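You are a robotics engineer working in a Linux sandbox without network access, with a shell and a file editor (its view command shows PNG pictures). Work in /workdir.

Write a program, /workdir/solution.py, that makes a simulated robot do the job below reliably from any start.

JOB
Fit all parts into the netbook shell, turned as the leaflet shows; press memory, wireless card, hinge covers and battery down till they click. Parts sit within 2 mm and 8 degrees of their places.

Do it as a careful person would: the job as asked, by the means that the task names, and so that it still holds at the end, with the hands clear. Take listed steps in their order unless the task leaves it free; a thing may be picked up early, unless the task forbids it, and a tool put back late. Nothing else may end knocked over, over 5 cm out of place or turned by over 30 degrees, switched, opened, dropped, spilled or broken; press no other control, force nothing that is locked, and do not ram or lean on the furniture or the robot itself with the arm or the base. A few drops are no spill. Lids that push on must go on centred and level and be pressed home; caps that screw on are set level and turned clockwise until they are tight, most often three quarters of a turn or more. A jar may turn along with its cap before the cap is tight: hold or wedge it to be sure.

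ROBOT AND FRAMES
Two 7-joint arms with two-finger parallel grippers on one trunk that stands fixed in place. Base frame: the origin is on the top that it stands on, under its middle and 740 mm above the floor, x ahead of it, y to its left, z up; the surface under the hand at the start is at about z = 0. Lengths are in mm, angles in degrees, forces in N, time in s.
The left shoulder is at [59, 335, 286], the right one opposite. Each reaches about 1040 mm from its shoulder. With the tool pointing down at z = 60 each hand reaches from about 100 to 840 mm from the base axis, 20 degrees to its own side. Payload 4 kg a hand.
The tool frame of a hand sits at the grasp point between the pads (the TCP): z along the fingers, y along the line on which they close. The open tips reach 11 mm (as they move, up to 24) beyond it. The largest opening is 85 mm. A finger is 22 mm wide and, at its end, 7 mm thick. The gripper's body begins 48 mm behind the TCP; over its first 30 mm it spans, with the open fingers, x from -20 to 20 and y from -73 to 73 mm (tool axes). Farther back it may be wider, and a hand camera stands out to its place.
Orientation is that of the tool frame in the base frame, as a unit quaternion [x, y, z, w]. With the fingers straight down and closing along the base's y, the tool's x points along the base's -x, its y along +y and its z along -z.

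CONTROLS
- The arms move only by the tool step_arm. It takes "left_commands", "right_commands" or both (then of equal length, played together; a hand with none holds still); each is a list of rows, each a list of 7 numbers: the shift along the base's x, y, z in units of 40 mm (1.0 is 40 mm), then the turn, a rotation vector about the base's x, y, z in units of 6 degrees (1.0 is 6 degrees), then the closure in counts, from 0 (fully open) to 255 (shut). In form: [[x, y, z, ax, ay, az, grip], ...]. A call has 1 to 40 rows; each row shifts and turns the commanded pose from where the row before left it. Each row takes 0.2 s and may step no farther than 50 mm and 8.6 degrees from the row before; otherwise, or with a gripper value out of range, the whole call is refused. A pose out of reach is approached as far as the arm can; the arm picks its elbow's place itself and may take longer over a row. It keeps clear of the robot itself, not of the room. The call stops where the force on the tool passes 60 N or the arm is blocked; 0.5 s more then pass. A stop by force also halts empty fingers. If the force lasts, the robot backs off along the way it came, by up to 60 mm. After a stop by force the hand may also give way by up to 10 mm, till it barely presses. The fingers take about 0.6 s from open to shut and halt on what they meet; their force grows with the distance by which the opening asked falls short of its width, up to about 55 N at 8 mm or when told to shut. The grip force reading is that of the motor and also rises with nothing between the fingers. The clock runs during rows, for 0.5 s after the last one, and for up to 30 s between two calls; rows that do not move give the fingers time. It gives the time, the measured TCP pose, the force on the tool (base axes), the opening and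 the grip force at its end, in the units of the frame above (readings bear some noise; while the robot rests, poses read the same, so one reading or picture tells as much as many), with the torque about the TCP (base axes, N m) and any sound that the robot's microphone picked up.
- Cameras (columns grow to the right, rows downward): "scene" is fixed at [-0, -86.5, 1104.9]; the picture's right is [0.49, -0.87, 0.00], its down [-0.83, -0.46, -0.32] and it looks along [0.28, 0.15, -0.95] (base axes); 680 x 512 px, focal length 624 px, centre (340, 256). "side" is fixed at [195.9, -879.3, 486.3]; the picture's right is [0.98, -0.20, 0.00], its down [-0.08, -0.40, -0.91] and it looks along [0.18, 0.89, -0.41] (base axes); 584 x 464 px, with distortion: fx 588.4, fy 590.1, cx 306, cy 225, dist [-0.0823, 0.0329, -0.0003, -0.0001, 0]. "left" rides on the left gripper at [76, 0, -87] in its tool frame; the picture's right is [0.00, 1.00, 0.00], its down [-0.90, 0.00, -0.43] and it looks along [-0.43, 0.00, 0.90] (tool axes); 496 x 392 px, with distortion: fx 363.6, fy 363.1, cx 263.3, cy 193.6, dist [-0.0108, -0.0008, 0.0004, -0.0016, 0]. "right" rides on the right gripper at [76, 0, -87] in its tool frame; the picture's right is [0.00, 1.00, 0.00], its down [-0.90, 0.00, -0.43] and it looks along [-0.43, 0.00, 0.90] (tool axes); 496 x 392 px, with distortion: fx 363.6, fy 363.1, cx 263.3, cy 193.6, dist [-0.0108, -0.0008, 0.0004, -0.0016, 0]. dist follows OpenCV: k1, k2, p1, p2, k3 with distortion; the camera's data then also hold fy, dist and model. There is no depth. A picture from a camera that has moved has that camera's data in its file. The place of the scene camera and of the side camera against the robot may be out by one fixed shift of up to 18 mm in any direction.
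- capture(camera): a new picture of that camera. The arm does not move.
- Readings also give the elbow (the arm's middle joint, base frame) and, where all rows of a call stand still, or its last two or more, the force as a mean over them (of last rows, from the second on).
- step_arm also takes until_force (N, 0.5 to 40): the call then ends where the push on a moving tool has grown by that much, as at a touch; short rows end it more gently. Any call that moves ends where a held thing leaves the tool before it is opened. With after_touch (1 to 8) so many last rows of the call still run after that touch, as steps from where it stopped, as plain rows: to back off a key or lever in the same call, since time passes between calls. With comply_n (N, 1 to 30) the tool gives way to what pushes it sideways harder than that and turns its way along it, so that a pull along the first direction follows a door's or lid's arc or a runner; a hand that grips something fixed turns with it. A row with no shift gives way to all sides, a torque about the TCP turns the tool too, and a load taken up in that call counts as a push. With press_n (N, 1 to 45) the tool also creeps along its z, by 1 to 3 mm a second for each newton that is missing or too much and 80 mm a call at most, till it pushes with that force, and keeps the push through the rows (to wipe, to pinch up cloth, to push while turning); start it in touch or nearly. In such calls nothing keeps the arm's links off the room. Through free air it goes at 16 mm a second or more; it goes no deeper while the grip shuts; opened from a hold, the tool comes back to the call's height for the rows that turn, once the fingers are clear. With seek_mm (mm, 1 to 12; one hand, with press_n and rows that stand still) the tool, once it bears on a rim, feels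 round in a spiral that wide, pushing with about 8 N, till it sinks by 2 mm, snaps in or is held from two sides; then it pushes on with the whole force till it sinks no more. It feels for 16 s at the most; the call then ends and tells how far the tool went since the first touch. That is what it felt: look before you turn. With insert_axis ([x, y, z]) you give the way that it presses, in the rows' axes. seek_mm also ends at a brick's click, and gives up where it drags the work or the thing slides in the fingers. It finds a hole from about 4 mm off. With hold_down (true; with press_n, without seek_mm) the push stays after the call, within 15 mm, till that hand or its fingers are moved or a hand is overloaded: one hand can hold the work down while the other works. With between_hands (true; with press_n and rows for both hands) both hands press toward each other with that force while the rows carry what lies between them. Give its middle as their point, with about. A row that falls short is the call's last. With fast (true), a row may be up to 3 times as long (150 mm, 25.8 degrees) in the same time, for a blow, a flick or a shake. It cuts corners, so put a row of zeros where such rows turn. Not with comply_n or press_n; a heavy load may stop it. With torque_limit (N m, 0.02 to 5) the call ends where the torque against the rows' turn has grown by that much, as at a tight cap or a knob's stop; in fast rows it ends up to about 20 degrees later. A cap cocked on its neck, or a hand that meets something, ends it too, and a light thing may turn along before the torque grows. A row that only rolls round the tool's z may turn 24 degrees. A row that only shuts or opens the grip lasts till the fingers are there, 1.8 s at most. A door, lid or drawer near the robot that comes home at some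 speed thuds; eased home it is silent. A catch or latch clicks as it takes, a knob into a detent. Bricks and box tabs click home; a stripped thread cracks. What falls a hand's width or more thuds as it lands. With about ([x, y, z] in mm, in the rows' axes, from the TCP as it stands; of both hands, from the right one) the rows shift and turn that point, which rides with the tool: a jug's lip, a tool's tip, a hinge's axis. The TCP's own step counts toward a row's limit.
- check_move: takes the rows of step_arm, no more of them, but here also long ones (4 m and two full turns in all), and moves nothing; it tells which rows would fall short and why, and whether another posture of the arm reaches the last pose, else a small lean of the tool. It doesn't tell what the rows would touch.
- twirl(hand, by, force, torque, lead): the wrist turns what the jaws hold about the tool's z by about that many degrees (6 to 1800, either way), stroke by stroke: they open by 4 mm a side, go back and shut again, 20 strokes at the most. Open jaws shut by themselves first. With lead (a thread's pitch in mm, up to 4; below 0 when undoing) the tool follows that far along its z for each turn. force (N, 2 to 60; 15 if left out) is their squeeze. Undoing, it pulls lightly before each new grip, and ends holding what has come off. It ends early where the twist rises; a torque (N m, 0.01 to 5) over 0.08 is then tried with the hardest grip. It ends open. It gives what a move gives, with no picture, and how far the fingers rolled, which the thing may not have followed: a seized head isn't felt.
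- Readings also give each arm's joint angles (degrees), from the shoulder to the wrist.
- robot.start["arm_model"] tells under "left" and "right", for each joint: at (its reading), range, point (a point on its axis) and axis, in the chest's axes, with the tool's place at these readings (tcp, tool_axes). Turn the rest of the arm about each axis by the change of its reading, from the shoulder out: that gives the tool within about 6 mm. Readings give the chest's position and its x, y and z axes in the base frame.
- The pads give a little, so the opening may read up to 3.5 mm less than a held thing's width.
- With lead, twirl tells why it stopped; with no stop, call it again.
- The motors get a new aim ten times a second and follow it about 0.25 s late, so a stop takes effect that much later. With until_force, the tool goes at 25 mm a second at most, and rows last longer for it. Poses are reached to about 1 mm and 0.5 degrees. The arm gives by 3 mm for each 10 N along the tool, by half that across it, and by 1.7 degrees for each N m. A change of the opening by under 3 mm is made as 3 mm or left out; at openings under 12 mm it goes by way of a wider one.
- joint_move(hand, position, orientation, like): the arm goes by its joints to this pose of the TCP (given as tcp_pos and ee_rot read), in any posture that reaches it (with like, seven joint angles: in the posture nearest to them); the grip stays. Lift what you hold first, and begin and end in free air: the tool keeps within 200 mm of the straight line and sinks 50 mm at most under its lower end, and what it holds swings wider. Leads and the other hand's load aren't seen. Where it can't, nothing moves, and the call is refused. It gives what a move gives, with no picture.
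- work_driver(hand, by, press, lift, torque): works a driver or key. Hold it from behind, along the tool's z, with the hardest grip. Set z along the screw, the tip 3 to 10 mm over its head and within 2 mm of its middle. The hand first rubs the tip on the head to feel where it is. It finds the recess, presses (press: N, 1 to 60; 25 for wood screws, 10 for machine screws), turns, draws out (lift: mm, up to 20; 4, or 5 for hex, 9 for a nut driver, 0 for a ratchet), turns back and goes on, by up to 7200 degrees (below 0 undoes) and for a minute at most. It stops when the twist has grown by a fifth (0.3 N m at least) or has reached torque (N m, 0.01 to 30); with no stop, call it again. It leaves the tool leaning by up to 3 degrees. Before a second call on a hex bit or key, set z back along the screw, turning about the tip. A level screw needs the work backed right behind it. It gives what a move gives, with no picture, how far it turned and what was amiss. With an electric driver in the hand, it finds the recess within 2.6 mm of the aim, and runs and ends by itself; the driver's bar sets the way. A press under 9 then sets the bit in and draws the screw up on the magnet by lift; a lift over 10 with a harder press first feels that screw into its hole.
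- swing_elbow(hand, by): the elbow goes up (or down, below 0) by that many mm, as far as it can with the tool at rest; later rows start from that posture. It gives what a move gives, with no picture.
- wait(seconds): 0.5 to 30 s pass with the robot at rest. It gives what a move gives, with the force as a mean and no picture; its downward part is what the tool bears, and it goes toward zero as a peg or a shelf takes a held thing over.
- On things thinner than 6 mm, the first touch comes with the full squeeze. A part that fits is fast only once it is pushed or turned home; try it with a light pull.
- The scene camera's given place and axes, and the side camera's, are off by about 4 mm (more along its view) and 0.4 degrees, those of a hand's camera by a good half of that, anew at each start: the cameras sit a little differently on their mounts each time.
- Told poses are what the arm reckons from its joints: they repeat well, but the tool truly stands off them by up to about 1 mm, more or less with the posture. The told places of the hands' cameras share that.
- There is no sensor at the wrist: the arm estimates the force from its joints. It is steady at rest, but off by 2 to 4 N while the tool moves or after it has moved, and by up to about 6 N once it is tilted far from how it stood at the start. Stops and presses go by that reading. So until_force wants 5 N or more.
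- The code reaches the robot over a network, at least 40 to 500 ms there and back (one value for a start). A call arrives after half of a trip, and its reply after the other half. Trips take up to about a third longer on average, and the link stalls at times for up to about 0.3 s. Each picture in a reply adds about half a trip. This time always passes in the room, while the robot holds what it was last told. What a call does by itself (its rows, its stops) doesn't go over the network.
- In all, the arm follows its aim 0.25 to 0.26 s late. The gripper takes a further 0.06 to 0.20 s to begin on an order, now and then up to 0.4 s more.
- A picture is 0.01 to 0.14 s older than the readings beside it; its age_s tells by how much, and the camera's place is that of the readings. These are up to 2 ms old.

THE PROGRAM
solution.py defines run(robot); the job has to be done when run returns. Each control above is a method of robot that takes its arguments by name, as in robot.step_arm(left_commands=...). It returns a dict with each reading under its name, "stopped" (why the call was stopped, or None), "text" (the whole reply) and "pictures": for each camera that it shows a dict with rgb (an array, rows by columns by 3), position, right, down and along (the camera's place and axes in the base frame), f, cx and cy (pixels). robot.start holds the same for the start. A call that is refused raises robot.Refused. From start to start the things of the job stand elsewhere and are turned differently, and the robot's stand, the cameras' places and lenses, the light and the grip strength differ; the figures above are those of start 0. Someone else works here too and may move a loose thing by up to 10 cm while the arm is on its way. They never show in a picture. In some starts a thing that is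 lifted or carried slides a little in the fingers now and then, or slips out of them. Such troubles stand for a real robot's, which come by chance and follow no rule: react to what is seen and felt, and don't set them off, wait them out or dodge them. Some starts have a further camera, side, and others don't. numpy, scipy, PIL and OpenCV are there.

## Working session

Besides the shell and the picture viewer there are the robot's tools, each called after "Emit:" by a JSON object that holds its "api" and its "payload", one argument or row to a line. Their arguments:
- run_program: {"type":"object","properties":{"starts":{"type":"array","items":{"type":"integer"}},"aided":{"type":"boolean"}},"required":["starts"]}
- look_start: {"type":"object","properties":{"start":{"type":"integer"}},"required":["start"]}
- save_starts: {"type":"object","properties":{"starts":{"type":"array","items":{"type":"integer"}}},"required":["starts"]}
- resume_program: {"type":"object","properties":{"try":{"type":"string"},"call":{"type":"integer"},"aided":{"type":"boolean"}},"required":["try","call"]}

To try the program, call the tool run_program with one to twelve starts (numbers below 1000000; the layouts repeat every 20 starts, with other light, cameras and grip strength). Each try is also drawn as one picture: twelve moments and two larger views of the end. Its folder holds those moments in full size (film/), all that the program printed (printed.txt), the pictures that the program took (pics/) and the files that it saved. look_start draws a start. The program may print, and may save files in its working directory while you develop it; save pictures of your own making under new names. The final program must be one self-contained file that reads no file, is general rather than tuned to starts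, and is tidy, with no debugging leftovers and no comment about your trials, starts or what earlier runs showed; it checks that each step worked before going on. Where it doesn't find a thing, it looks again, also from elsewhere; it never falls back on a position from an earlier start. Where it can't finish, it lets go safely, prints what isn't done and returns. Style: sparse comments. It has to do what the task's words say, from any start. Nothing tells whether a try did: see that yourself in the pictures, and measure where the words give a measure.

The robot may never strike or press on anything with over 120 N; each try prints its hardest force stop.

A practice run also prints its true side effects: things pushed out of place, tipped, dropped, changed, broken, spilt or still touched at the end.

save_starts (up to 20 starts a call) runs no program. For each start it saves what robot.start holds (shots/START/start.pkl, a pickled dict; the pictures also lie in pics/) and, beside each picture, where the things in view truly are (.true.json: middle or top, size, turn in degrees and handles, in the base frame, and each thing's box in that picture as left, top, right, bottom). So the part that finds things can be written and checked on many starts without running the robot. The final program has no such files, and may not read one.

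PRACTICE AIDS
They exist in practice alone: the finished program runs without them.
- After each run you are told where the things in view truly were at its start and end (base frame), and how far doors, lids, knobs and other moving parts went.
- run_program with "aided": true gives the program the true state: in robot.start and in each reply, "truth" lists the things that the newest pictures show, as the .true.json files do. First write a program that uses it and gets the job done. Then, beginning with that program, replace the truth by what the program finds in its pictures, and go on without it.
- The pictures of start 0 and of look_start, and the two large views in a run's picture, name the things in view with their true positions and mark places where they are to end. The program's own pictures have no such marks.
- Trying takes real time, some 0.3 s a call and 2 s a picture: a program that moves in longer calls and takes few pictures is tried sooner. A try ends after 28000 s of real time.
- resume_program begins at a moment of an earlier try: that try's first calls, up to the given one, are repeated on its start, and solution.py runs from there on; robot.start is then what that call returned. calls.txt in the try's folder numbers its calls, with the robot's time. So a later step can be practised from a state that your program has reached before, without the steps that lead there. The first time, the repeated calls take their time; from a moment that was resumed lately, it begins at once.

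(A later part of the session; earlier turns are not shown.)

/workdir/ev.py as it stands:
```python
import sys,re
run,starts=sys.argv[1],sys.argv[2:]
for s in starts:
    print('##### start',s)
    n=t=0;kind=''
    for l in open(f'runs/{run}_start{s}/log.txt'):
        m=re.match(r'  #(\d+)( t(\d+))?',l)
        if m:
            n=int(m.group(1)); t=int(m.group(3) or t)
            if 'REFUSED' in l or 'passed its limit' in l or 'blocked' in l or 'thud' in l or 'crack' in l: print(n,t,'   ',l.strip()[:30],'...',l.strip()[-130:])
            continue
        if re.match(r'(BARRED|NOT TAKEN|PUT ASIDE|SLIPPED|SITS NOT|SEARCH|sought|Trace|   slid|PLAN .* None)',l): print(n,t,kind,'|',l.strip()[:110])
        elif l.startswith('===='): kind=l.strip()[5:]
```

Emit:
{"api": "run_program", "payload": {
  "starts": [36,37,38,39,7,11,13,29,34,21,23,32]
}}

```text
start 36: the program ran to its end; ended at 1272 s after 916 calls; force stops 0; side effects: none; picture: runs/016_start36/film.png
truly, at the start (base frame, mm): green main board middle [508.0, 228.0, 20.0], turned -173.0 degrees; coin cell middle [246.0, 215.0, 18.0], turned -90.0 degrees; copper heat sink middle [373.0, 112.0, 14.0], turned -95.0 degrees; flat fan middle [389.0, 228.0, 14.0], turned -105.0 degrees; port board middle [392.0, -463.0, 12.0], turned 52.0 degrees; flash drive middle [499.0, -320.0, 13.0], turned -111.0 degrees; card reader middle [408.0, -281.0, 14.0], turned -65.0 degrees; charging inlet middle [538.0, -463.0, 8.0], turned 5.0 degrees; netbook speaker middle [249.0, 32.0, 16.0], turned -24.0 degrees; drive buffer middle [485.0, -429.0, 15.0], turned -122.0 degrees; lid hinge middle [349.0, -290.0, 17.0], turned -95.0 degrees; netbook speaker middle [182.0, 38.0, 8.0], turned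 8.0 degrees; drive buffer middle [510.0, -464.0, 7.0], turned -3.0 degrees; lid hinge middle [330.0, -360.0, 17.0], turned -113.0 degrees; blue memory module middle [306.0, 190.0, 17.0], turned -90.0 degrees; wireless card middle [309.0, 100.0, 17.0], turned -84.0 degrees
truly, at the end (base frame, mm): green main board middle [396.0, -46.0, 22.0], turned -90.0 degrees; coin cell middle [372.0, -14.0, 20.0], turned -115.0 degrees; copper heat sink middle [413.0, -23.0, 23.0], turned -90.0 degrees; flat fan middle [414.0, -151.0, 17.0], turned -180.0 degrees; port board middle [381.0, -201.0, 20.0], turned -90.0 degrees; flash drive middle [341.0, -154.0, 16.0], turned -90.0 degrees; card reader middle [332.0, -49.0, 17.0], turned -90.0 degrees; charging inlet middle [425.0, -216.0, 19.0], turned 90.0 degrees; netbook speaker middle [333.0, 15.0, 19.0], turned -90.0 degrees; drive buffer middle [340.0, -119.0, 18.0], turned 46.0 degrees; lid hinge middle [466.0, 15.0, 20.0], turned -90.0 degrees; netbook speaker middle [334.0, -213.0, 19.0], turned -90.0 degrees; drive buffer middle [340.0, -190.0, 18.0], turned 38.0 degrees; lid hinge middle [467.0, -212.0, 20.0], turned -90.0 degrees; blue memory module middle [372.0, -70.0, 20.0], turned -90.0 degrees; wireless card middle [418.0, -92.0, 20.0], turned -90.0 degrees
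done

start 37: the program ran to its end; ended at 1355 s after 977 calls; force stops 0; side effects: none; picture: runs/016_start37/film.png
truly, at the start (base frame, mm): green main board middle [469.0, 205.0, 23.0], turned -90.0 degrees; coin cell middle [246.0, 265.0, 18.0], turned -90.0 degrees; copper heat sink middle [373.0, 162.0, 14.0], turned -95.0 degrees; flat fan middle [384.0, 289.0, 14.0], turned 174.0 degrees; port board middle [475.0, -408.0, 12.0], turned 48.0 degrees; flash drive middle [486.0, -255.0, 13.0], turned -94.0 degrees; card reader middle [419.0, -242.0, 14.0], turned -83.0 degrees; charging inlet middle [511.0, -338.0, 16.0], turned -28.0 degrees; netbook speaker middle [184.0, 132.0, 8.0], turned -94.0 degrees; drive buffer middle [465.0, -354.0, 15.0], turned 5.0 degrees; lid hinge middle [349.0, -240.0, 17.0], turned -95.0 degrees; netbook speaker middle [160.0, -30.0, 8.0], turned -56.0 degrees; drive buffer middle [406.0, -285.0, 15.0], turned 0.0 degrees; lid hinge middle [533.0, -383.0, 14.0], turned -179.0 degrees; blue memory module middle [306.0, 240.0, 17.0], turned -90.0 degrees; wireless card middle [309.0, 150.0, 17.0], turned -84.0 degrees
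truly, at the end (base frame, mm): green main board middle [395.0, 6.0, 22.0], turned -92.0 degrees; coin cell middle [372.0, 38.0, 20.0], turned -115.0 degrees; copper heat sink middle [412.0, 27.0, 23.0], turned -91.0 degrees; flat fan middle [409.0, -100.0, 17.0], turned 88.0 degrees; port board middle [375.0, -148.0, 20.0], turned -91.0 degrees; flash drive middle [336.0, -100.0, 16.0], turned -92.0 degrees; card reader middle [331.0, 4.0, 17.0], turned -92.0 degrees; charging inlet middle [418.0, -165.0, 19.0], turned -92.0 degrees; netbook speaker middle [334.0, 69.0, 19.0], turned -92.0 degrees; drive buffer middle [335.0, -136.0, 18.0], turned 39.0 degrees; lid hinge middle [466.0, 65.0, 20.0], turned -91.0 degrees; netbook speaker middle [327.0, -159.0, 19.0], turned -92.0 degrees; drive buffer middle [337.0, -64.0, 18.0], turned 25.0 degrees; lid hinge middle [459.0, -162.0, 20.0], turned -92.0 degrees; blue memory module middle [370.0, -18.0, 20.0], turned -91.0 degrees; wireless card middle [415.0, -41.0, 20.0], turned -91.0 degrees
done

start 38: the program ran to its end; ended at 1354 s after 990 calls; force stops 0; side effects: none; picture: runs/016_start38/film.png
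truly, at the start (base frame, mm): green main board middle [469.0, 255.0, 23.0], turned -90.0 degrees; coin cell middle [246.0, 315.0, 18.0], turned -90.0 degrees; copper heat sink middle [373.0, 212.0, 14.0], turned -95.0 degrees; flat fan middle [365.0, 322.0, 14.0], turned 58.0 degrees; port board middle [522.0, -342.0, 16.0], turned 28.0 degrees; flash drive middle [486.0, -205.0, 13.0], turned -94.0 degrees; card reader middle [419.0, -192.0, 14.0], turned -83.0 degrees; charging inlet middle [346.0, -307.0, 16.0], turned 163.0 degrees; netbook speaker middle [200.0, 142.0, 11.0], turned -56.0 degrees; drive buffer middle [591.0, -250.0, 7.0], turned 25.0 degrees; lid hinge middle [342.0, -163.0, 17.0], turned -102.0 degrees; netbook speaker middle [154.0, 60.0, 8.0], turned 37.0 degrees; drive buffer middle [418.0, -284.0, 15.0], turned 22.0 degrees; lid hinge middle [373.0, -261.0, 17.0], turned -175.0 degrees; blue memory module middle [306.0, 290.0, 17.0], turned -90.0 degrees; wireless card middle [309.0, 200.0, 17.0], turned -84.0 degrees
truly, at the end (base frame, mm): green main board middle [397.0, 52.0, 22.0], turned -90.0 degrees; coin cell middle [373.0, 84.0, 20.0], turned -103.0 degrees; copper heat sink middle [414.0, 73.0, 23.0], turned -90.0 degrees; flat fan middle [414.0, -53.0, 17.0], turned 0.0 degrees; port board middle [381.0, -102.0, 20.0], turned -90.0 degrees; flash drive middle [341.0, -56.0, 16.0], turned -90.0 degrees; card reader middle [333.0, 49.0, 17.0], turned -90.0 degrees; charging inlet middle [425.0, -118.0, 19.0], turned -90.0 degrees; netbook speaker middle [334.0, 113.0, 19.0], turned -90.0 degrees; drive buffer middle [341.0, -92.0, 18.0], turned 49.0 degrees; lid hinge middle [466.0, 113.0, 20.0], turned -90.0 degrees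; netbook speaker middle [334.0, -115.0, 19.0], turned 90.0 degrees; drive buffer middle [340.0, -20.0, 18.0], turned 67.0 degrees; lid hinge middle [466.0, -115.0, 20.0], turned -90.0 degrees; blue memory module middle [373.0, 28.0, 20.0], turned -90.0 degrees; wireless card middle [419.0, 6.0, 20.0], turned -90.0 degrees
done

start 39: the program ran to its end; ended at 2673 s after 1650 calls; force stops 0; side effects: none; picture: runs/016_start39/film.png
truly, at the start (base frame, mm): green main board middle [484.0, 234.0, 23.0], turned 90.0 degrees; coin cell middle [246.0, 265.0, 18.0], turned -90.0 degrees; copper heat sink middle [389.0, 146.0, 14.0], turned -143.0 degrees; flat fan middle [369.0, 275.0, 14.0], turned -114.0 degrees; port board middle [446.0, -351.0, 14.0], turned -159.0 degrees; flash drive middle [486.0, -255.0, 13.0], turned -94.0 degrees; card reader middle [419.0, -242.0, 14.0], turned -83.0 degrees; charging inlet middle [538.0, -362.0, 8.0], turned 170.0 degrees; netbook speaker middle [292.0, 315.0, 8.0], turned 0.0 degrees; drive buffer middle [494.0, -409.0, 5.0], turned 7.0 degrees; lid hinge middle [377.0, -229.0, 17.0], turned -2.0 degrees; netbook speaker middle [286.0, 15.0, 16.0], turned 179.0 degrees; drive buffer middle [536.0, -294.0, 7.0], turned 9.0 degrees; lid hinge middle [315.0, -227.0, 17.0], turned 153.0 degrees; blue memory module middle [306.0, 240.0, 17.0], turned -90.0 degrees; wireless card middle [309.0, 150.0, 17.0], turned -84.0 degrees
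truly, at the end (base frame, mm): green main board middle [399.0, 3.0, 22.0], turned -89.0 degrees; coin cell middle [375.0, 35.0, 20.0], turned -113.0 degrees; copper heat sink middle [416.0, 25.0, 23.0], turned -89.0 degrees; flat fan middle [417.0, -102.0, 17.0], turned -179.0 degrees; port board middle [385.0, -152.0, 20.0], turned -89.0 degrees; flash drive middle [345.0, -106.0, 16.0], turned -89.0 degrees; card reader middle [335.0, -1.0, 17.0], turned -89.0 degrees; charging inlet middle [429.0, -167.0, 19.0], turned -89.0 degrees; netbook speaker middle [338.0, -165.0, 19.0], turned -89.0 degrees; drive buffer middle [344.0, -142.0, 18.0], turned -150.0 degrees; lid hinge middle [468.0, 64.0, 20.0], turned 90.0 degrees; netbook speaker middle [336.0, 63.0, 19.0], turned 91.0 degrees; drive buffer middle [344.0, -70.0, 18.0], turned 77.0 degrees; lid hinge middle [471.0, -163.0, 20.0], turned 91.0 degrees; blue memory module middle [376.0, -21.0, 20.0], turned -89.0 degrees; wireless card middle [422.0, -43.0, 20.0], turned -89.0 degrees
done

start 7: the program ran to its end; ended at 1274 s after 927 calls; force stops 0; side effects: none; picture: runs/016_start7/film.png
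truly, at the start (base frame, mm): green main board middle [419.0, 155.0, 23.0], turned -90.0 degrees; coin cell middle [196.0, 215.0, 18.0], turned -90.0 degrees; copper heat sink middle [323.0, 112.0, 14.0], turned -95.0 degrees; flat fan middle [332.0, 225.0, 14.0], turned -76.0 degrees; port board middle [415.0, -426.0, 18.0], turned 33.0 degrees; flash drive middle [436.0, -305.0, 13.0], turned -94.0 degrees; card reader middle [471.0, -106.0, 14.0], turned -94.0 degrees; charging inlet middle [355.0, -399.0, 16.0], turned 178.0 degrees; netbook speaker middle [161.0, 48.0, 14.0], turned 135.0 degrees; drive buffer middle [366.0, -445.0, 15.0], turned 22.0 degrees; lid hinge middle [312.0, -319.0, 17.0], turned 7.0 degrees; netbook speaker middle [90.0, -63.0, 8.0], turned -108.0 degrees; drive buffer middle [263.0, -301.0, 15.0], turned 40.0 degrees; lid hinge middle [291.0, -413.0, 17.0], turned -149.0 degrees; blue memory module middle [256.0, 190.0, 17.0], turned -90.0 degrees; wireless card middle [259.0, 100.0, 17.0], turned -84.0 degrees
truly, at the end (base frame, mm): green main board middle [346.0, -48.0, 22.0], turned -90.0 degrees; coin cell middle [323.0, -16.0, 20.0], turned -113.0 degrees; copper heat sink middle [363.0, -25.0, 23.0], turned -90.0 degrees; flat fan middle [363.0, -153.0, 17.0], turned -90.0 degrees; port board middle [330.0, -203.0, 20.0], turned -90.0 degrees; flash drive middle [290.0, -156.0, 16.0], turned -90.0 degrees; card reader middle [282.0, -51.0, 17.0], turned -90.0 degrees; charging inlet middle [374.0, -218.0, 19.0], turned -90.0 degrees; netbook speaker middle [284.0, 13.0, 19.0], turned 90.0 degrees; drive buffer middle [290.0, -192.0, 18.0], turned 76.0 degrees; lid hinge middle [416.0, 13.0, 20.0], turned 90.0 degrees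; netbook speaker middle [283.0, -215.0, 19.0], turned 90.0 degrees; drive buffer middle [290.0, -120.0, 18.0], turned 41.0 degrees; lid hinge middle [416.0, -215.0, 20.0], turned -90.0 degrees; blue memory module middle [322.0, -72.0, 20.0], turned -90.0 degrees; wireless card middle [368.0, -94.0, 20.0], turned -90.0 degrees
done

start 11: the program ran to its end; ended at 1388 s after 947 calls; force stops 0; side effects: none; picture: runs/016_start11/film.png
truly, at the start (base frame, mm): green main board middle [472.0, 266.0, 20.0], turned 81.0 degrees; coin cell middle [246.0, 265.0, 18.0], turned -90.0 degrees; copper heat sink middle [373.0, 162.0, 14.0], turned -95.0 degrees; flat fan middle [371.0, 255.0, 14.0], turned -86.0 degrees; port board middle [507.0, -415.0, 11.0], turned 92.0 degrees; flash drive middle [508.0, -251.0, 13.0], turned 6.0 degrees; card reader middle [401.0, -250.0, 14.0], turned -58.0 degrees; charging inlet middle [484.0, -313.0, 16.0], turned -70.0 degrees; netbook speaker middle [241.0, 122.0, 16.0], turned -2.0 degrees; drive buffer middle [394.0, -337.0, 15.0], turned -9.0 degrees; lid hinge middle [349.0, -240.0, 17.0], turned -95.0 degrees; netbook speaker middle [226.0, 72.0, 16.0], turned 60.0 degrees; drive buffer middle [391.0, -290.0, 15.0], turned 91.0 degrees; lid hinge middle [327.0, -357.0, 17.0], turned 153.0 degrees; blue memory module middle [306.0, 240.0, 17.0], turned -90.0 degrees; wireless card middle [309.0, 150.0, 17.0], turned -84.0 degrees
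truly, at the end (base frame, mm): green main board middle [396.0, 3.0, 22.0], turned -90.0 degrees; coin cell middle [372.0, 35.0, 20.0], turned -114.0 degrees; copper heat sink middle [413.0, 26.0, 23.0], turned -90.0 degrees; flat fan middle [413.0, -102.0, 17.0], turned -90.0 degrees; port board middle [380.0, -152.0, 20.0], turned -90.0 degrees; flash drive middle [340.0, -105.0, 16.0], turned -90.0 degrees; card reader middle [331.0, 0.0, 17.0], turned -90.0 degrees; charging inlet middle [424.0, -167.0, 19.0], turned -90.0 degrees; netbook speaker middle [333.0, -164.0, 19.0], turned -90.0 degrees; drive buffer middle [340.0, -141.0, 18.0], turned 32.0 degrees; lid hinge middle [466.0, 64.0, 20.0], turned -90.0 degrees; netbook speaker middle [332.0, 64.0, 19.0], turned 90.0 degrees; drive buffer middle [339.0, -69.0, 18.0], turned 113.0 degrees; lid hinge middle [466.0, -164.0, 20.0], turned -90.0 degrees; blue memory module middle [372.0, -21.0, 20.0], turned -90.0 degrees; wireless card middle [418.0, -43.0, 20.0], turned -90.0 degrees
done

start 13: the program ran to its end; ended at 1359 s after 998 calls; force stops 0; side effects: none; picture: runs/016_start13/film.png
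truly, at the start (base frame, mm): green main board middle [469.0, 255.0, 23.0], turned -90.0 degrees; coin cell middle [246.0, 315.0, 18.0], turned -90.0 degrees; copper heat sink middle [373.0, 212.0, 14.0], turned -95.0 degrees; flat fan middle [371.0, 305.0, 14.0], turned -86.0 degrees; port board middle [546.0, -279.0, 11.0], turned 123.0 degrees; flash drive middle [486.0, -205.0, 13.0], turned -94.0 degrees; card reader middle [419.0, -192.0, 14.0], turned -83.0 degrees; charging inlet middle [333.0, -311.0, 16.0], turned 134.0 degrees; netbook speaker middle [181.0, 333.0, 8.0], turned -156.0 degrees; drive buffer middle [415.0, -349.0, 15.0], turned 127.0 degrees; lid hinge middle [370.0, -221.0, 17.0], turned 86.0 degrees; netbook speaker middle [245.0, 132.0, 16.0], turned 136.0 degrees; drive buffer middle [532.0, -361.0, 7.0], turned -16.0 degrees; lid hinge middle [412.0, -307.0, 17.0], turned -45.0 degrees; blue memory module middle [306.0, 290.0, 17.0], turned -90.0 degrees; wireless card middle [309.0, 200.0, 17.0], turned -84.0 degrees
truly, at the end (base frame, mm): green main board middle [396.0, 52.0, 22.0], turned -90.0 degrees; coin cell middle [372.0, 85.0, 20.0], turned -116.0 degrees; copper heat sink middle [413.0, 74.0, 23.0], turned -90.0 degrees; flat fan middle [414.0, -53.0, 17.0], turned -89.0 degrees; port board middle [381.0, -102.0, 20.0], turned -89.0 degrees; flash drive middle [341.0, -56.0, 16.0], turned -90.0 degrees; card reader middle [333.0, 49.0, 17.0], turned -90.0 degrees; charging inlet middle [424.0, -117.0, 19.0], turned -90.0 degrees; netbook speaker middle [334.0, -114.0, 19.0], turned -90.0 degrees; drive buffer middle [340.0, -19.0, 18.0], turned -173.0 degrees; lid hinge middle [466.0, 114.0, 20.0], turned 90.0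 degrees; netbook speaker middle [333.0, 113.0, 19.0], turned 90.0 degrees; drive buffer middle [340.0, -92.0, 18.0], turned 29.0 degrees; lid hinge middle [466.0, -114.0, 20.0], turned -90.0 degrees; blue memory module middle [372.0, 28.0, 20.0], turned -90.0 degrees; wireless card middle [418.0, 6.0, 20.0], turned -90.0 degrees
done

start 29: the program ran to its end; ended at 1332 s after 965 calls; force stops 0; side effects: none; picture: runs/016_start29/film.png
truly, at the start (base frame, mm): green main board middle [478.0, 324.0, 19.0], turned -112.0 degrees; coin cell middle [246.0, 315.0, 18.0], turned -90.0 degrees; copper heat sink middle [373.0, 212.0, 14.0], turned -95.0 degrees; flat fan middle [371.0, 305.0, 14.0], turned -86.0 degrees; port board middle [530.0, -250.0, 13.0], turned 24.0 degrees; flash drive middle [486.0, -205.0, 13.0], turned -94.0 degrees; card reader middle [419.0, -204.0, 14.0], turned 112.0 degrees; charging inlet middle [500.0, -364.0, 8.0], turned 0.0 degrees; netbook speaker middle [201.0, 217.0, 11.0], turned 75.0 degrees; drive buffer middle [541.0, -343.0, 7.0], turned -32.0 degrees; lid hinge middle [349.0, -190.0, 17.0], turned -95.0 degrees; netbook speaker middle [94.0, 184.0, 8.0], turned 157.0 degrees; drive buffer middle [364.0, -331.0, 15.0], turned -37.0 degrees; lid hinge middle [322.0, -265.0, 17.0], turned -85.0 degrees; blue memory module middle [306.0, 290.0, 17.0], turned -90.0 degrees; wireless card middle [309.0, 200.0, 17.0], turned -84.0 degrees
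truly, at the end (base frame, mm): green main board middle [396.0, 53.0, 22.0], turned -90.0 degrees; coin cell middle [372.0, 85.0, 20.0], turned -110.0 degrees; copper heat sink middle [412.0, 74.0, 23.0], turned -90.0 degrees; flat fan middle [413.0, -53.0, 17.0], turned -90.0 degrees; port board middle [380.0, -102.0, 20.0], turned -90.0 degrees; flash drive middle [340.0, -55.0, 16.0], turned -90.0 degrees; card reader middle [332.0, 50.0, 17.0], turned 90.0 degrees; charging inlet middle [423.0, -117.0, 19.0], turned 90.0 degrees; netbook speaker middle [333.0, 114.0, 19.0], turned 90.0 degrees; drive buffer middle [339.0, -91.0, 18.0], turned 7.0 degrees; lid hinge middle [465.0, 114.0, 20.0], turned -90.0 degrees; netbook speaker middle [333.0, -115.0, 19.0], turned 90.0 degrees; drive buffer middle [340.0, -19.0, 18.0], turned 8.0 degrees; lid hinge middle [466.0, -114.0, 20.0], turned -90.0 degrees; blue memory module middle [371.0, 29.0, 20.0], turned -90.0 degrees; wireless card middle [417.0, 7.0, 20.0], turned -90.0 degrees
done

start 34: the program ran to its end; ended at 1420 s after 939 calls; force stops 0; side effects: none; picture: runs/016_start34/film.png
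truly, at the start (base frame, mm): green main board middle [515.0, 276.0, 19.0], turned -54.0 degrees; coin cell middle [246.0, 265.0, 18.0], turned -90.0 degrees; copper heat sink middle [366.0, 143.0, 14.0], turned 0.0 degrees; flat fan middle [371.0, 255.0, 14.0], turned -86.0 degrees; port board middle [523.0, -335.0, 14.0], turned 175.0 degrees; flash drive middle [480.0, -242.0, 13.0], turned 115.0 degrees; card reader middle [419.0, -242.0, 14.0], turned -83.0 degrees; charging inlet middle [385.0, -360.0, 16.0], turned 36.0 degrees; netbook speaker middle [173.0, 115.0, 8.0], turned -167.0 degrees; drive buffer middle [395.0, -408.0, 7.0], turned -115.0 degrees; lid hinge middle [343.0, -263.0, 17.0], turned -159.0 degrees; netbook speaker middle [130.0, -8.0, 8.0], turned 23.0 degrees; drive buffer middle [515.0, -399.0, 15.0], turned 142.0 degrees; lid hinge middle [331.0, -366.0, 17.0], turned 143.0 degrees; blue memory module middle [306.0, 240.0, 17.0], turned -90.0 degrees; wireless card middle [309.0, 150.0, 17.0], turned -84.0 degrees
truly, at the end (base frame, mm): green main board middle [396.0, 1.0, 22.0], turned -90.0 degrees; coin cell middle [372.0, 33.0, 20.0], turned -113.0 degrees; copper heat sink middle [413.0, 23.0, 23.0], turned -90.0 degrees; flat fan middle [414.0, -103.0, 17.0], turned -90.0 degrees; port board middle [381.0, -153.0, 20.0], turned -90.0 degrees; flash drive middle [340.0, -106.0, 16.0], turned -90.0 degrees; card reader middle [332.0, -1.0, 17.0], turned -90.0 degrees; charging inlet middle [424.0, -169.0, 19.0], turned 90.0 degrees; netbook speaker middle [333.0, 63.0, 19.0], turned 90.0 degrees; drive buffer middle [340.0, -70.0, 18.0], turned -67.0 degrees; lid hinge middle [466.0, 63.0, 20.0], turned -90.0 degrees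; netbook speaker middle [334.0, -165.0, 19.0], turned 90.0 degrees; drive buffer middle [340.0, -142.0, 18.0], turned 179.0 degrees; lid hinge middle [466.0, -165.0, 20.0], turned -91.0 degrees; blue memory module middle [372.0, -23.0, 20.0], turned -90.0 degrees; wireless card middle [418.0, -45.0, 20.0], turned -90.0 degrees
done

start 21: the program ran to its end; ended at 1254 s after 903 calls; force stops 0; side effects: none; picture: runs/016_start21/film.png
truly, at the start (base frame, mm): green main board middle [396.0, 46.0, 20.0], turned -154.0 degrees; coin cell middle [199.0, -134.0, 18.0], turned -45.0 degrees; copper heat sink middle [478.0, -41.0, 14.0], turned -89.0 degrees; flat fan middle [275.0, -20.0, 14.0], turned 134.0 degrees; port board middle [749.0, -491.0, 14.0], turned -60.0 degrees; flash drive middle [736.0, -331.0, 13.0], turned -49.0 degrees; card reader middle [696.0, -366.0, 14.0], turned -18.0 degrees; charging inlet middle [840.0, -360.0, 8.0], turned 176.0 degrees; netbook speaker middle [234.0, -417.0, 8.0], turned -62.0 degrees; drive buffer middle [811.0, -449.0, 15.0], turned -160.0 degrees; lid hinge middle [624.0, -397.0, 17.0], turned 8.0 degrees; netbook speaker middle [328.0, -374.0, 8.0], turned 92.0 degrees; drive buffer middle [690.0, -416.0, 15.0], turned 77.0 degrees; lid hinge middle [639.0, -474.0, 17.0], turned -45.0 degrees; blue memory module middle [259.0, -109.0, 17.0], turned -45.0 degrees; wireless card middle [325.0, -170.0, 17.0], turned -39.0 degrees
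truly, at the end (base frame, mm): green main board middle [490.0, -214.0, 22.0], turned -45.0 degrees; coin cell middle [451.0, -208.0, 20.0], turned -22.0 degrees; copper heat sink middle [487.0, -186.0, 23.0], turned -45.0 degrees; flat fan middle [577.0, -275.0, 17.0], turned 46.0 degrees; port board middle [589.0, -334.0, 20.0], turned -45.0 degrees; flash drive middle [528.0, -330.0, 16.0], turned -45.0 degrees; card reader middle [447.0, -261.0, 17.0], turned -45.0 degrees; charging inlet middle [631.0, -314.0, 19.0], turned 135.0 degrees; netbook speaker middle [564.0, -376.0, 19.0], turned -45.0 degrees; drive buffer middle [553.0, -355.0, 18.0], turned -56.0 degrees; lid hinge middle [496.0, -121.0, 20.0], turned -45.0 degrees; netbook speaker middle [403.0, -216.0, 19.0], turned 135.0 degrees; drive buffer middle [501.0, -304.0, 18.0], turned 83.0 degrees; lid hinge middle [658.0, -281.0, 20.0], turned -45.0 degrees; blue memory module middle [490.0, -248.0, 20.0], turned -44.0 degrees; wireless card middle [538.0, -231.0, 20.0], turned -45.0 degrees
done

start 23: the program ran to its end; ended at 1432 s after 1010 calls; force stops 0; side effects: none; picture: runs/016_start23/film.png
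truly, at the start (base frame, mm): green main board middle [511.0, 309.0, 21.0], turned -72.0 degrees; coin cell middle [246.0, 315.0, 18.0], turned -90.0 degrees; copper heat sink middle [373.0, 212.0, 14.0], turned -95.0 degrees; flat fan middle [371.0, 305.0, 14.0], turned -86.0 degrees; port board middle [489.0, -352.0, 14.0], turned 114.0 degrees; flash drive middle [486.0, -205.0, 13.0], turned -94.0 degrees; card reader middle [426.0, -210.0, 14.0], turned -101.0 degrees; charging inlet middle [469.0, -301.0, 16.0], turned -2.0 degrees; netbook speaker middle [172.0, 162.0, 8.0], turned -86.0 degrees; drive buffer middle [351.0, -286.0, 15.0], turned -88.0 degrees; lid hinge middle [355.0, -223.0, 17.0], turned 78.0 degrees; netbook speaker middle [290.0, 370.0, 10.0], turned 111.0 degrees; drive buffer middle [540.0, -286.0, 7.0], turned 27.0 degrees; lid hinge middle [321.0, -339.0, 17.0], turned -145.0 degrees; blue memory module middle [306.0, 290.0, 17.0], turned -90.0 degrees; wireless card middle [309.0, 200.0, 17.0], turned -84.0 degrees
truly, at the end (base frame, mm): green main board middle [396.0, 53.0, 22.0], turned -90.0 degrees; coin cell middle [373.0, 85.0, 20.0], turned -111.0 degrees; copper heat sink middle [413.0, 74.0, 23.0], turned -90.0 degrees; flat fan middle [413.0, -52.0, 17.0], turned -90.0 degrees; port board middle [379.0, -102.0, 20.0], turned -90.0 degrees; flash drive middle [340.0, -55.0, 16.0], turned -90.0 degrees; card reader middle [332.0, 50.0, 17.0], turned -90.0 degrees; charging inlet middle [424.0, -118.0, 19.0], turned 90.0 degrees; netbook speaker middle [333.0, 114.0, 19.0], turned -90.0 degrees; drive buffer middle [340.0, -19.0, 18.0], turned -48.0 degrees; lid hinge middle [466.0, 113.0, 20.0], turned 90.0 degrees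; netbook speaker middle [333.0, -115.0, 19.0], turned 90.0 degrees; drive buffer middle [340.0, -91.0, 18.0], turned 23.0 degrees; lid hinge middle [466.0, -114.0, 20.0], turned -90.0 degrees; blue memory module middle [372.0, 29.0, 20.0], turned -90.0 degrees; wireless card middle [418.0, 7.0, 20.0], turned -91.0 degrees
done

start 32: the program ran to its end; ended at 1862 s after 1242 calls; force stops 0; side effects: none; picture: runs/016_start32/film.png
truly, at the start (base frame, mm): green main board middle [435.0, 273.0, 20.0], turned -3.0 degrees; coin cell middle [196.0, 315.0, 18.0], turned -90.0 degrees; copper heat sink middle [323.0, 212.0, 14.0], turned -95.0 degrees; flat fan middle [321.0, 305.0, 14.0], turned -86.0 degrees; port board middle [475.0, -350.0, 15.0], turned -94.0 degrees; flash drive middle [436.0, -205.0, 13.0], turned -94.0 degrees; card reader middle [357.0, -170.0, 14.0], turned 5.0 degrees; charging inlet middle [385.0, -373.0, 9.0], turned 66.0 degrees; netbook speaker middle [68.0, 52.0, 8.0], turned -152.0 degrees; drive buffer middle [288.0, -357.0, 5.0], turned 0.0 degrees; lid hinge middle [306.0, -171.0, 17.0], turned -165.0 degrees; netbook speaker middle [135.0, 80.0, 8.0], turned 50.0 degrees; drive buffer middle [491.0, -297.0, 7.0], turned 9.0 degrees; lid hinge middle [286.0, -313.0, 17.0], turned 76.0 degrees; blue memory module middle [256.0, 290.0, 17.0], turned -90.0 degrees; wireless card middle [259.0, 200.0, 17.0], turned -84.0 degrees
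truly, at the end (base frame, mm): green main board middle [345.0, 52.0, 22.0], turned -90.0 degrees; coin cell middle [321.0, 84.0, 20.0], turned -105.0 degrees; copper heat sink middle [362.0, 75.0, 23.0], turned -90.0 degrees; flat fan middle [363.0, -52.0, 17.0], turned -90.0 degrees; port board middle [330.0, -103.0, 20.0], turned -90.0 degrees; flash drive middle [290.0, -56.0, 16.0], turned -90.0 degrees; card reader middle [281.0, 49.0, 17.0], turned 90.0 degrees; charging inlet middle [374.0, -118.0, 19.0], turned -90.0 degrees; netbook speaker middle [282.0, 114.0, 19.0], turned 90.0 degrees; drive buffer middle [289.0, -20.0, 18.0], turned 157.0 degrees; lid hinge middle [415.0, 113.0, 20.0], turned -90.0 degrees; netbook speaker middle [282.0, -115.0, 19.0], turned -90.0 degrees; drive buffer middle [289.0, -91.0, 18.0], turned 23.0 degrees; lid hinge middle [415.0, -114.0, 20.0], turned 90.0 degrees; blue memory module middle [321.0, 28.0, 20.0], turned -90.0 degrees; wireless card middle [367.0, 6.0, 20.0], turned -91.0 degrees
done
```

```bash
cd /workdir; ls runs/016_start39 | head -20; python3 ev.py 016 36 37 38 39 7 11 13 29 34 21 23 32
```

```text
calls.txt
film
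film.png
log.txt
pics
printed.txt
shots.pkl
solution.py
##### start 36
##### start 37
389 546 FILL drive buffer | NOT TAKEN
764 1069 FILL hinge | sought -0.4897457193637038 [-1.91  2.12 -0.49] [ 7.7 -2.6  5.4]
##### start 38
260 388 FILL port board | SLIPPED
##### start 39
424 686 FILL drive buffer | slid s0.66 n26 [ 1.1   0.28  0.4   1.62 -5.81  0.03]
788 1233 FILL hinge | sought -0.8961025745793876 [ 1.9   0.38 -0.9 ] [ 3.2 -3.1  5.1]
798 1244 FILL hinge | SITS NOT hinge s0.47 n399 [-0.11  0.29  2.1  -0.66 -1.08  0.07]
921 1440 FILL hinge cover | sought 14.040263281999309 [ 0.24  2.48 14.04] [-2.9 -0.5  7.5]
930 1466 FILL hinge cover | sought 13.902737614279687 [ 0.03  2.68 13.9 ] [-2.9 -0.2  7.4]
931 1468 FILL hinge cover | PUT ASIDE
983 1548 FILL hinge cover | sought 14.318053191105747 [ 0.03  1.64 14.32] [-2.8 -1.8  6.1]
996 1579 FILL hinge cover | sought 14.129393398408176 [ 0.53  2.19 14.13] [-3.2 -2.2  9.1]
997 1580 FILL hinge cover | PUT ASIDE
1046 1658 FILL hinge cover | sought 14.634048062841323 [ 1.89 -0.29 14.63] [-1.   2.2  6.3]
1059 1690 FILL hinge cover | sought 14.539584177974696 [ 2.03  0.19 14.54] [-1.8  2.2  8.1]
1060 1691 FILL hinge cover | PUT ASIDE
1109 1771 FILL hinge cover | sought 14.16191872897857 [-0.76  2.12 14.16] [-3.6 -1.3  8.7]
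1124 1805 FILL hinge cover | sought 13.983504092013526 [-0.44  2.71 13.98] [-4.5 -1.1  9.6]
1125 1807 FILL hinge cover | PUT ASIDE
1174 1888 FILL hinge cover | sought 15.320405318283775 [ 2.27  0.51 15.32] [-1.8  2.2 10. ]
1182 1895 FILL hinge cover | slid s0.68 n51 [-0.1   2.02  1.53  4.25 -0.   -0.01]
1189 1921 FILL hinge cover | sought 16.438053664952882 [ 2.77  1.87 16.44] [-5.2  0.6  6.8]
1190 1922 FILL hinge cover | PUT ASIDE
1227 1972 FILL hinge cover | slid s0.72 n33 [ 1.25  0.03  0.27  0.01 -5.87 -0.01]
1246 2012 FILL hinge cover | sought 14.719281085281231 [-0.11 -2.97 14.72] [ 3.  -0.7  7. ]
1255 2038 FILL hinge cover | sought 14.924627738296799 [ 0.43 -2.89 14.92] [ 3.3 -2.8  5.5]
1256 2039 FILL hinge cover | PUT ASIDE
1279 2068 FILL hinge cover | NOT TAKEN
1318 2138 FILL hinge cover | sought 14.875610167756435 [ 2.1   0.1  14.88] [-3.3  1.5  9.2]
1331 2170 FILL hinge cover | sought 14.812151095427339 [ 1.56 -0.25 14.81] [-3.6  0.8  7.1]
1332 2171 FILL hinge cover | PUT ASIDE
1364 2215 FILL hinge cover | slid s0.70 n35 [-1.27  0.02 -0.3   0.    6.96 -0.04]
1385 2258 FILL hinge cover | sought 15.121076859460025 [-3.6  -0.16 15.12] [ 0.9 -3.1  9.9]
1400 2291 FILL hinge cover | sought 15.004480714660417 [-2.86 -0.41 15.  ] [ 2.7 -4.8  8.5]
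1401 2292 FILL hinge cover | PUT ASIDE
1472 2395 FILL battery | sought -0.9197443238068104 [ 2.72 -3.22 -0.92] [-0.7 -0.3 -2.3]
##### start 7
##### start 11
291 458 FILL port board | SITS NOT port board s0.62 n468 [-0.35  0.43  1.43 -0.3  -1.09  0.1 ]
391 593 FILL drive buffer | NOT TAKEN
##### start 13
144 241 FILL speaker | slid s0.87 n124 [ 0.17  0.03 -2.38  0.   -0.57 -0.03]
731 1009 FILL hinge cover | SLIPPED
##### start 29
279 432 FILL port board | SITS NOT port board s0.23 n496 [ 1.88 -0.84  0.86 -0.44 -2.95 -0.94]
285 438 FILL port board | SITS NOT port board s0.23 n961 [ 0.4  -0.59  1.6  -0.47  0.06 -1.74]
##### start 34
264 435 FILL port board | slid s0.67 n207 [-0.04 -0.74 -2.21 -3.92  0.18 -0.01]
836 1274 FILL battery | slid s0.61 n219 [ 0.56  0.11 -2.58  0.   -0.22  0.  ]
##### start 21
##### start 23
290 464 FILL flash drive | SLIPPED
355 543 FILL port board | slid s0.62 n171 [-0.31 -0.07 -2.75  1.54 -0.09 -0.06]
##### start 32
109 203 FILL speaker | PLAN speaker None
132 246 FILL speaker | PLAN speaker None
219 395 FILL speaker | PLAN speaker None
1062 1617 FILL hinge cover | SLIPPED
```

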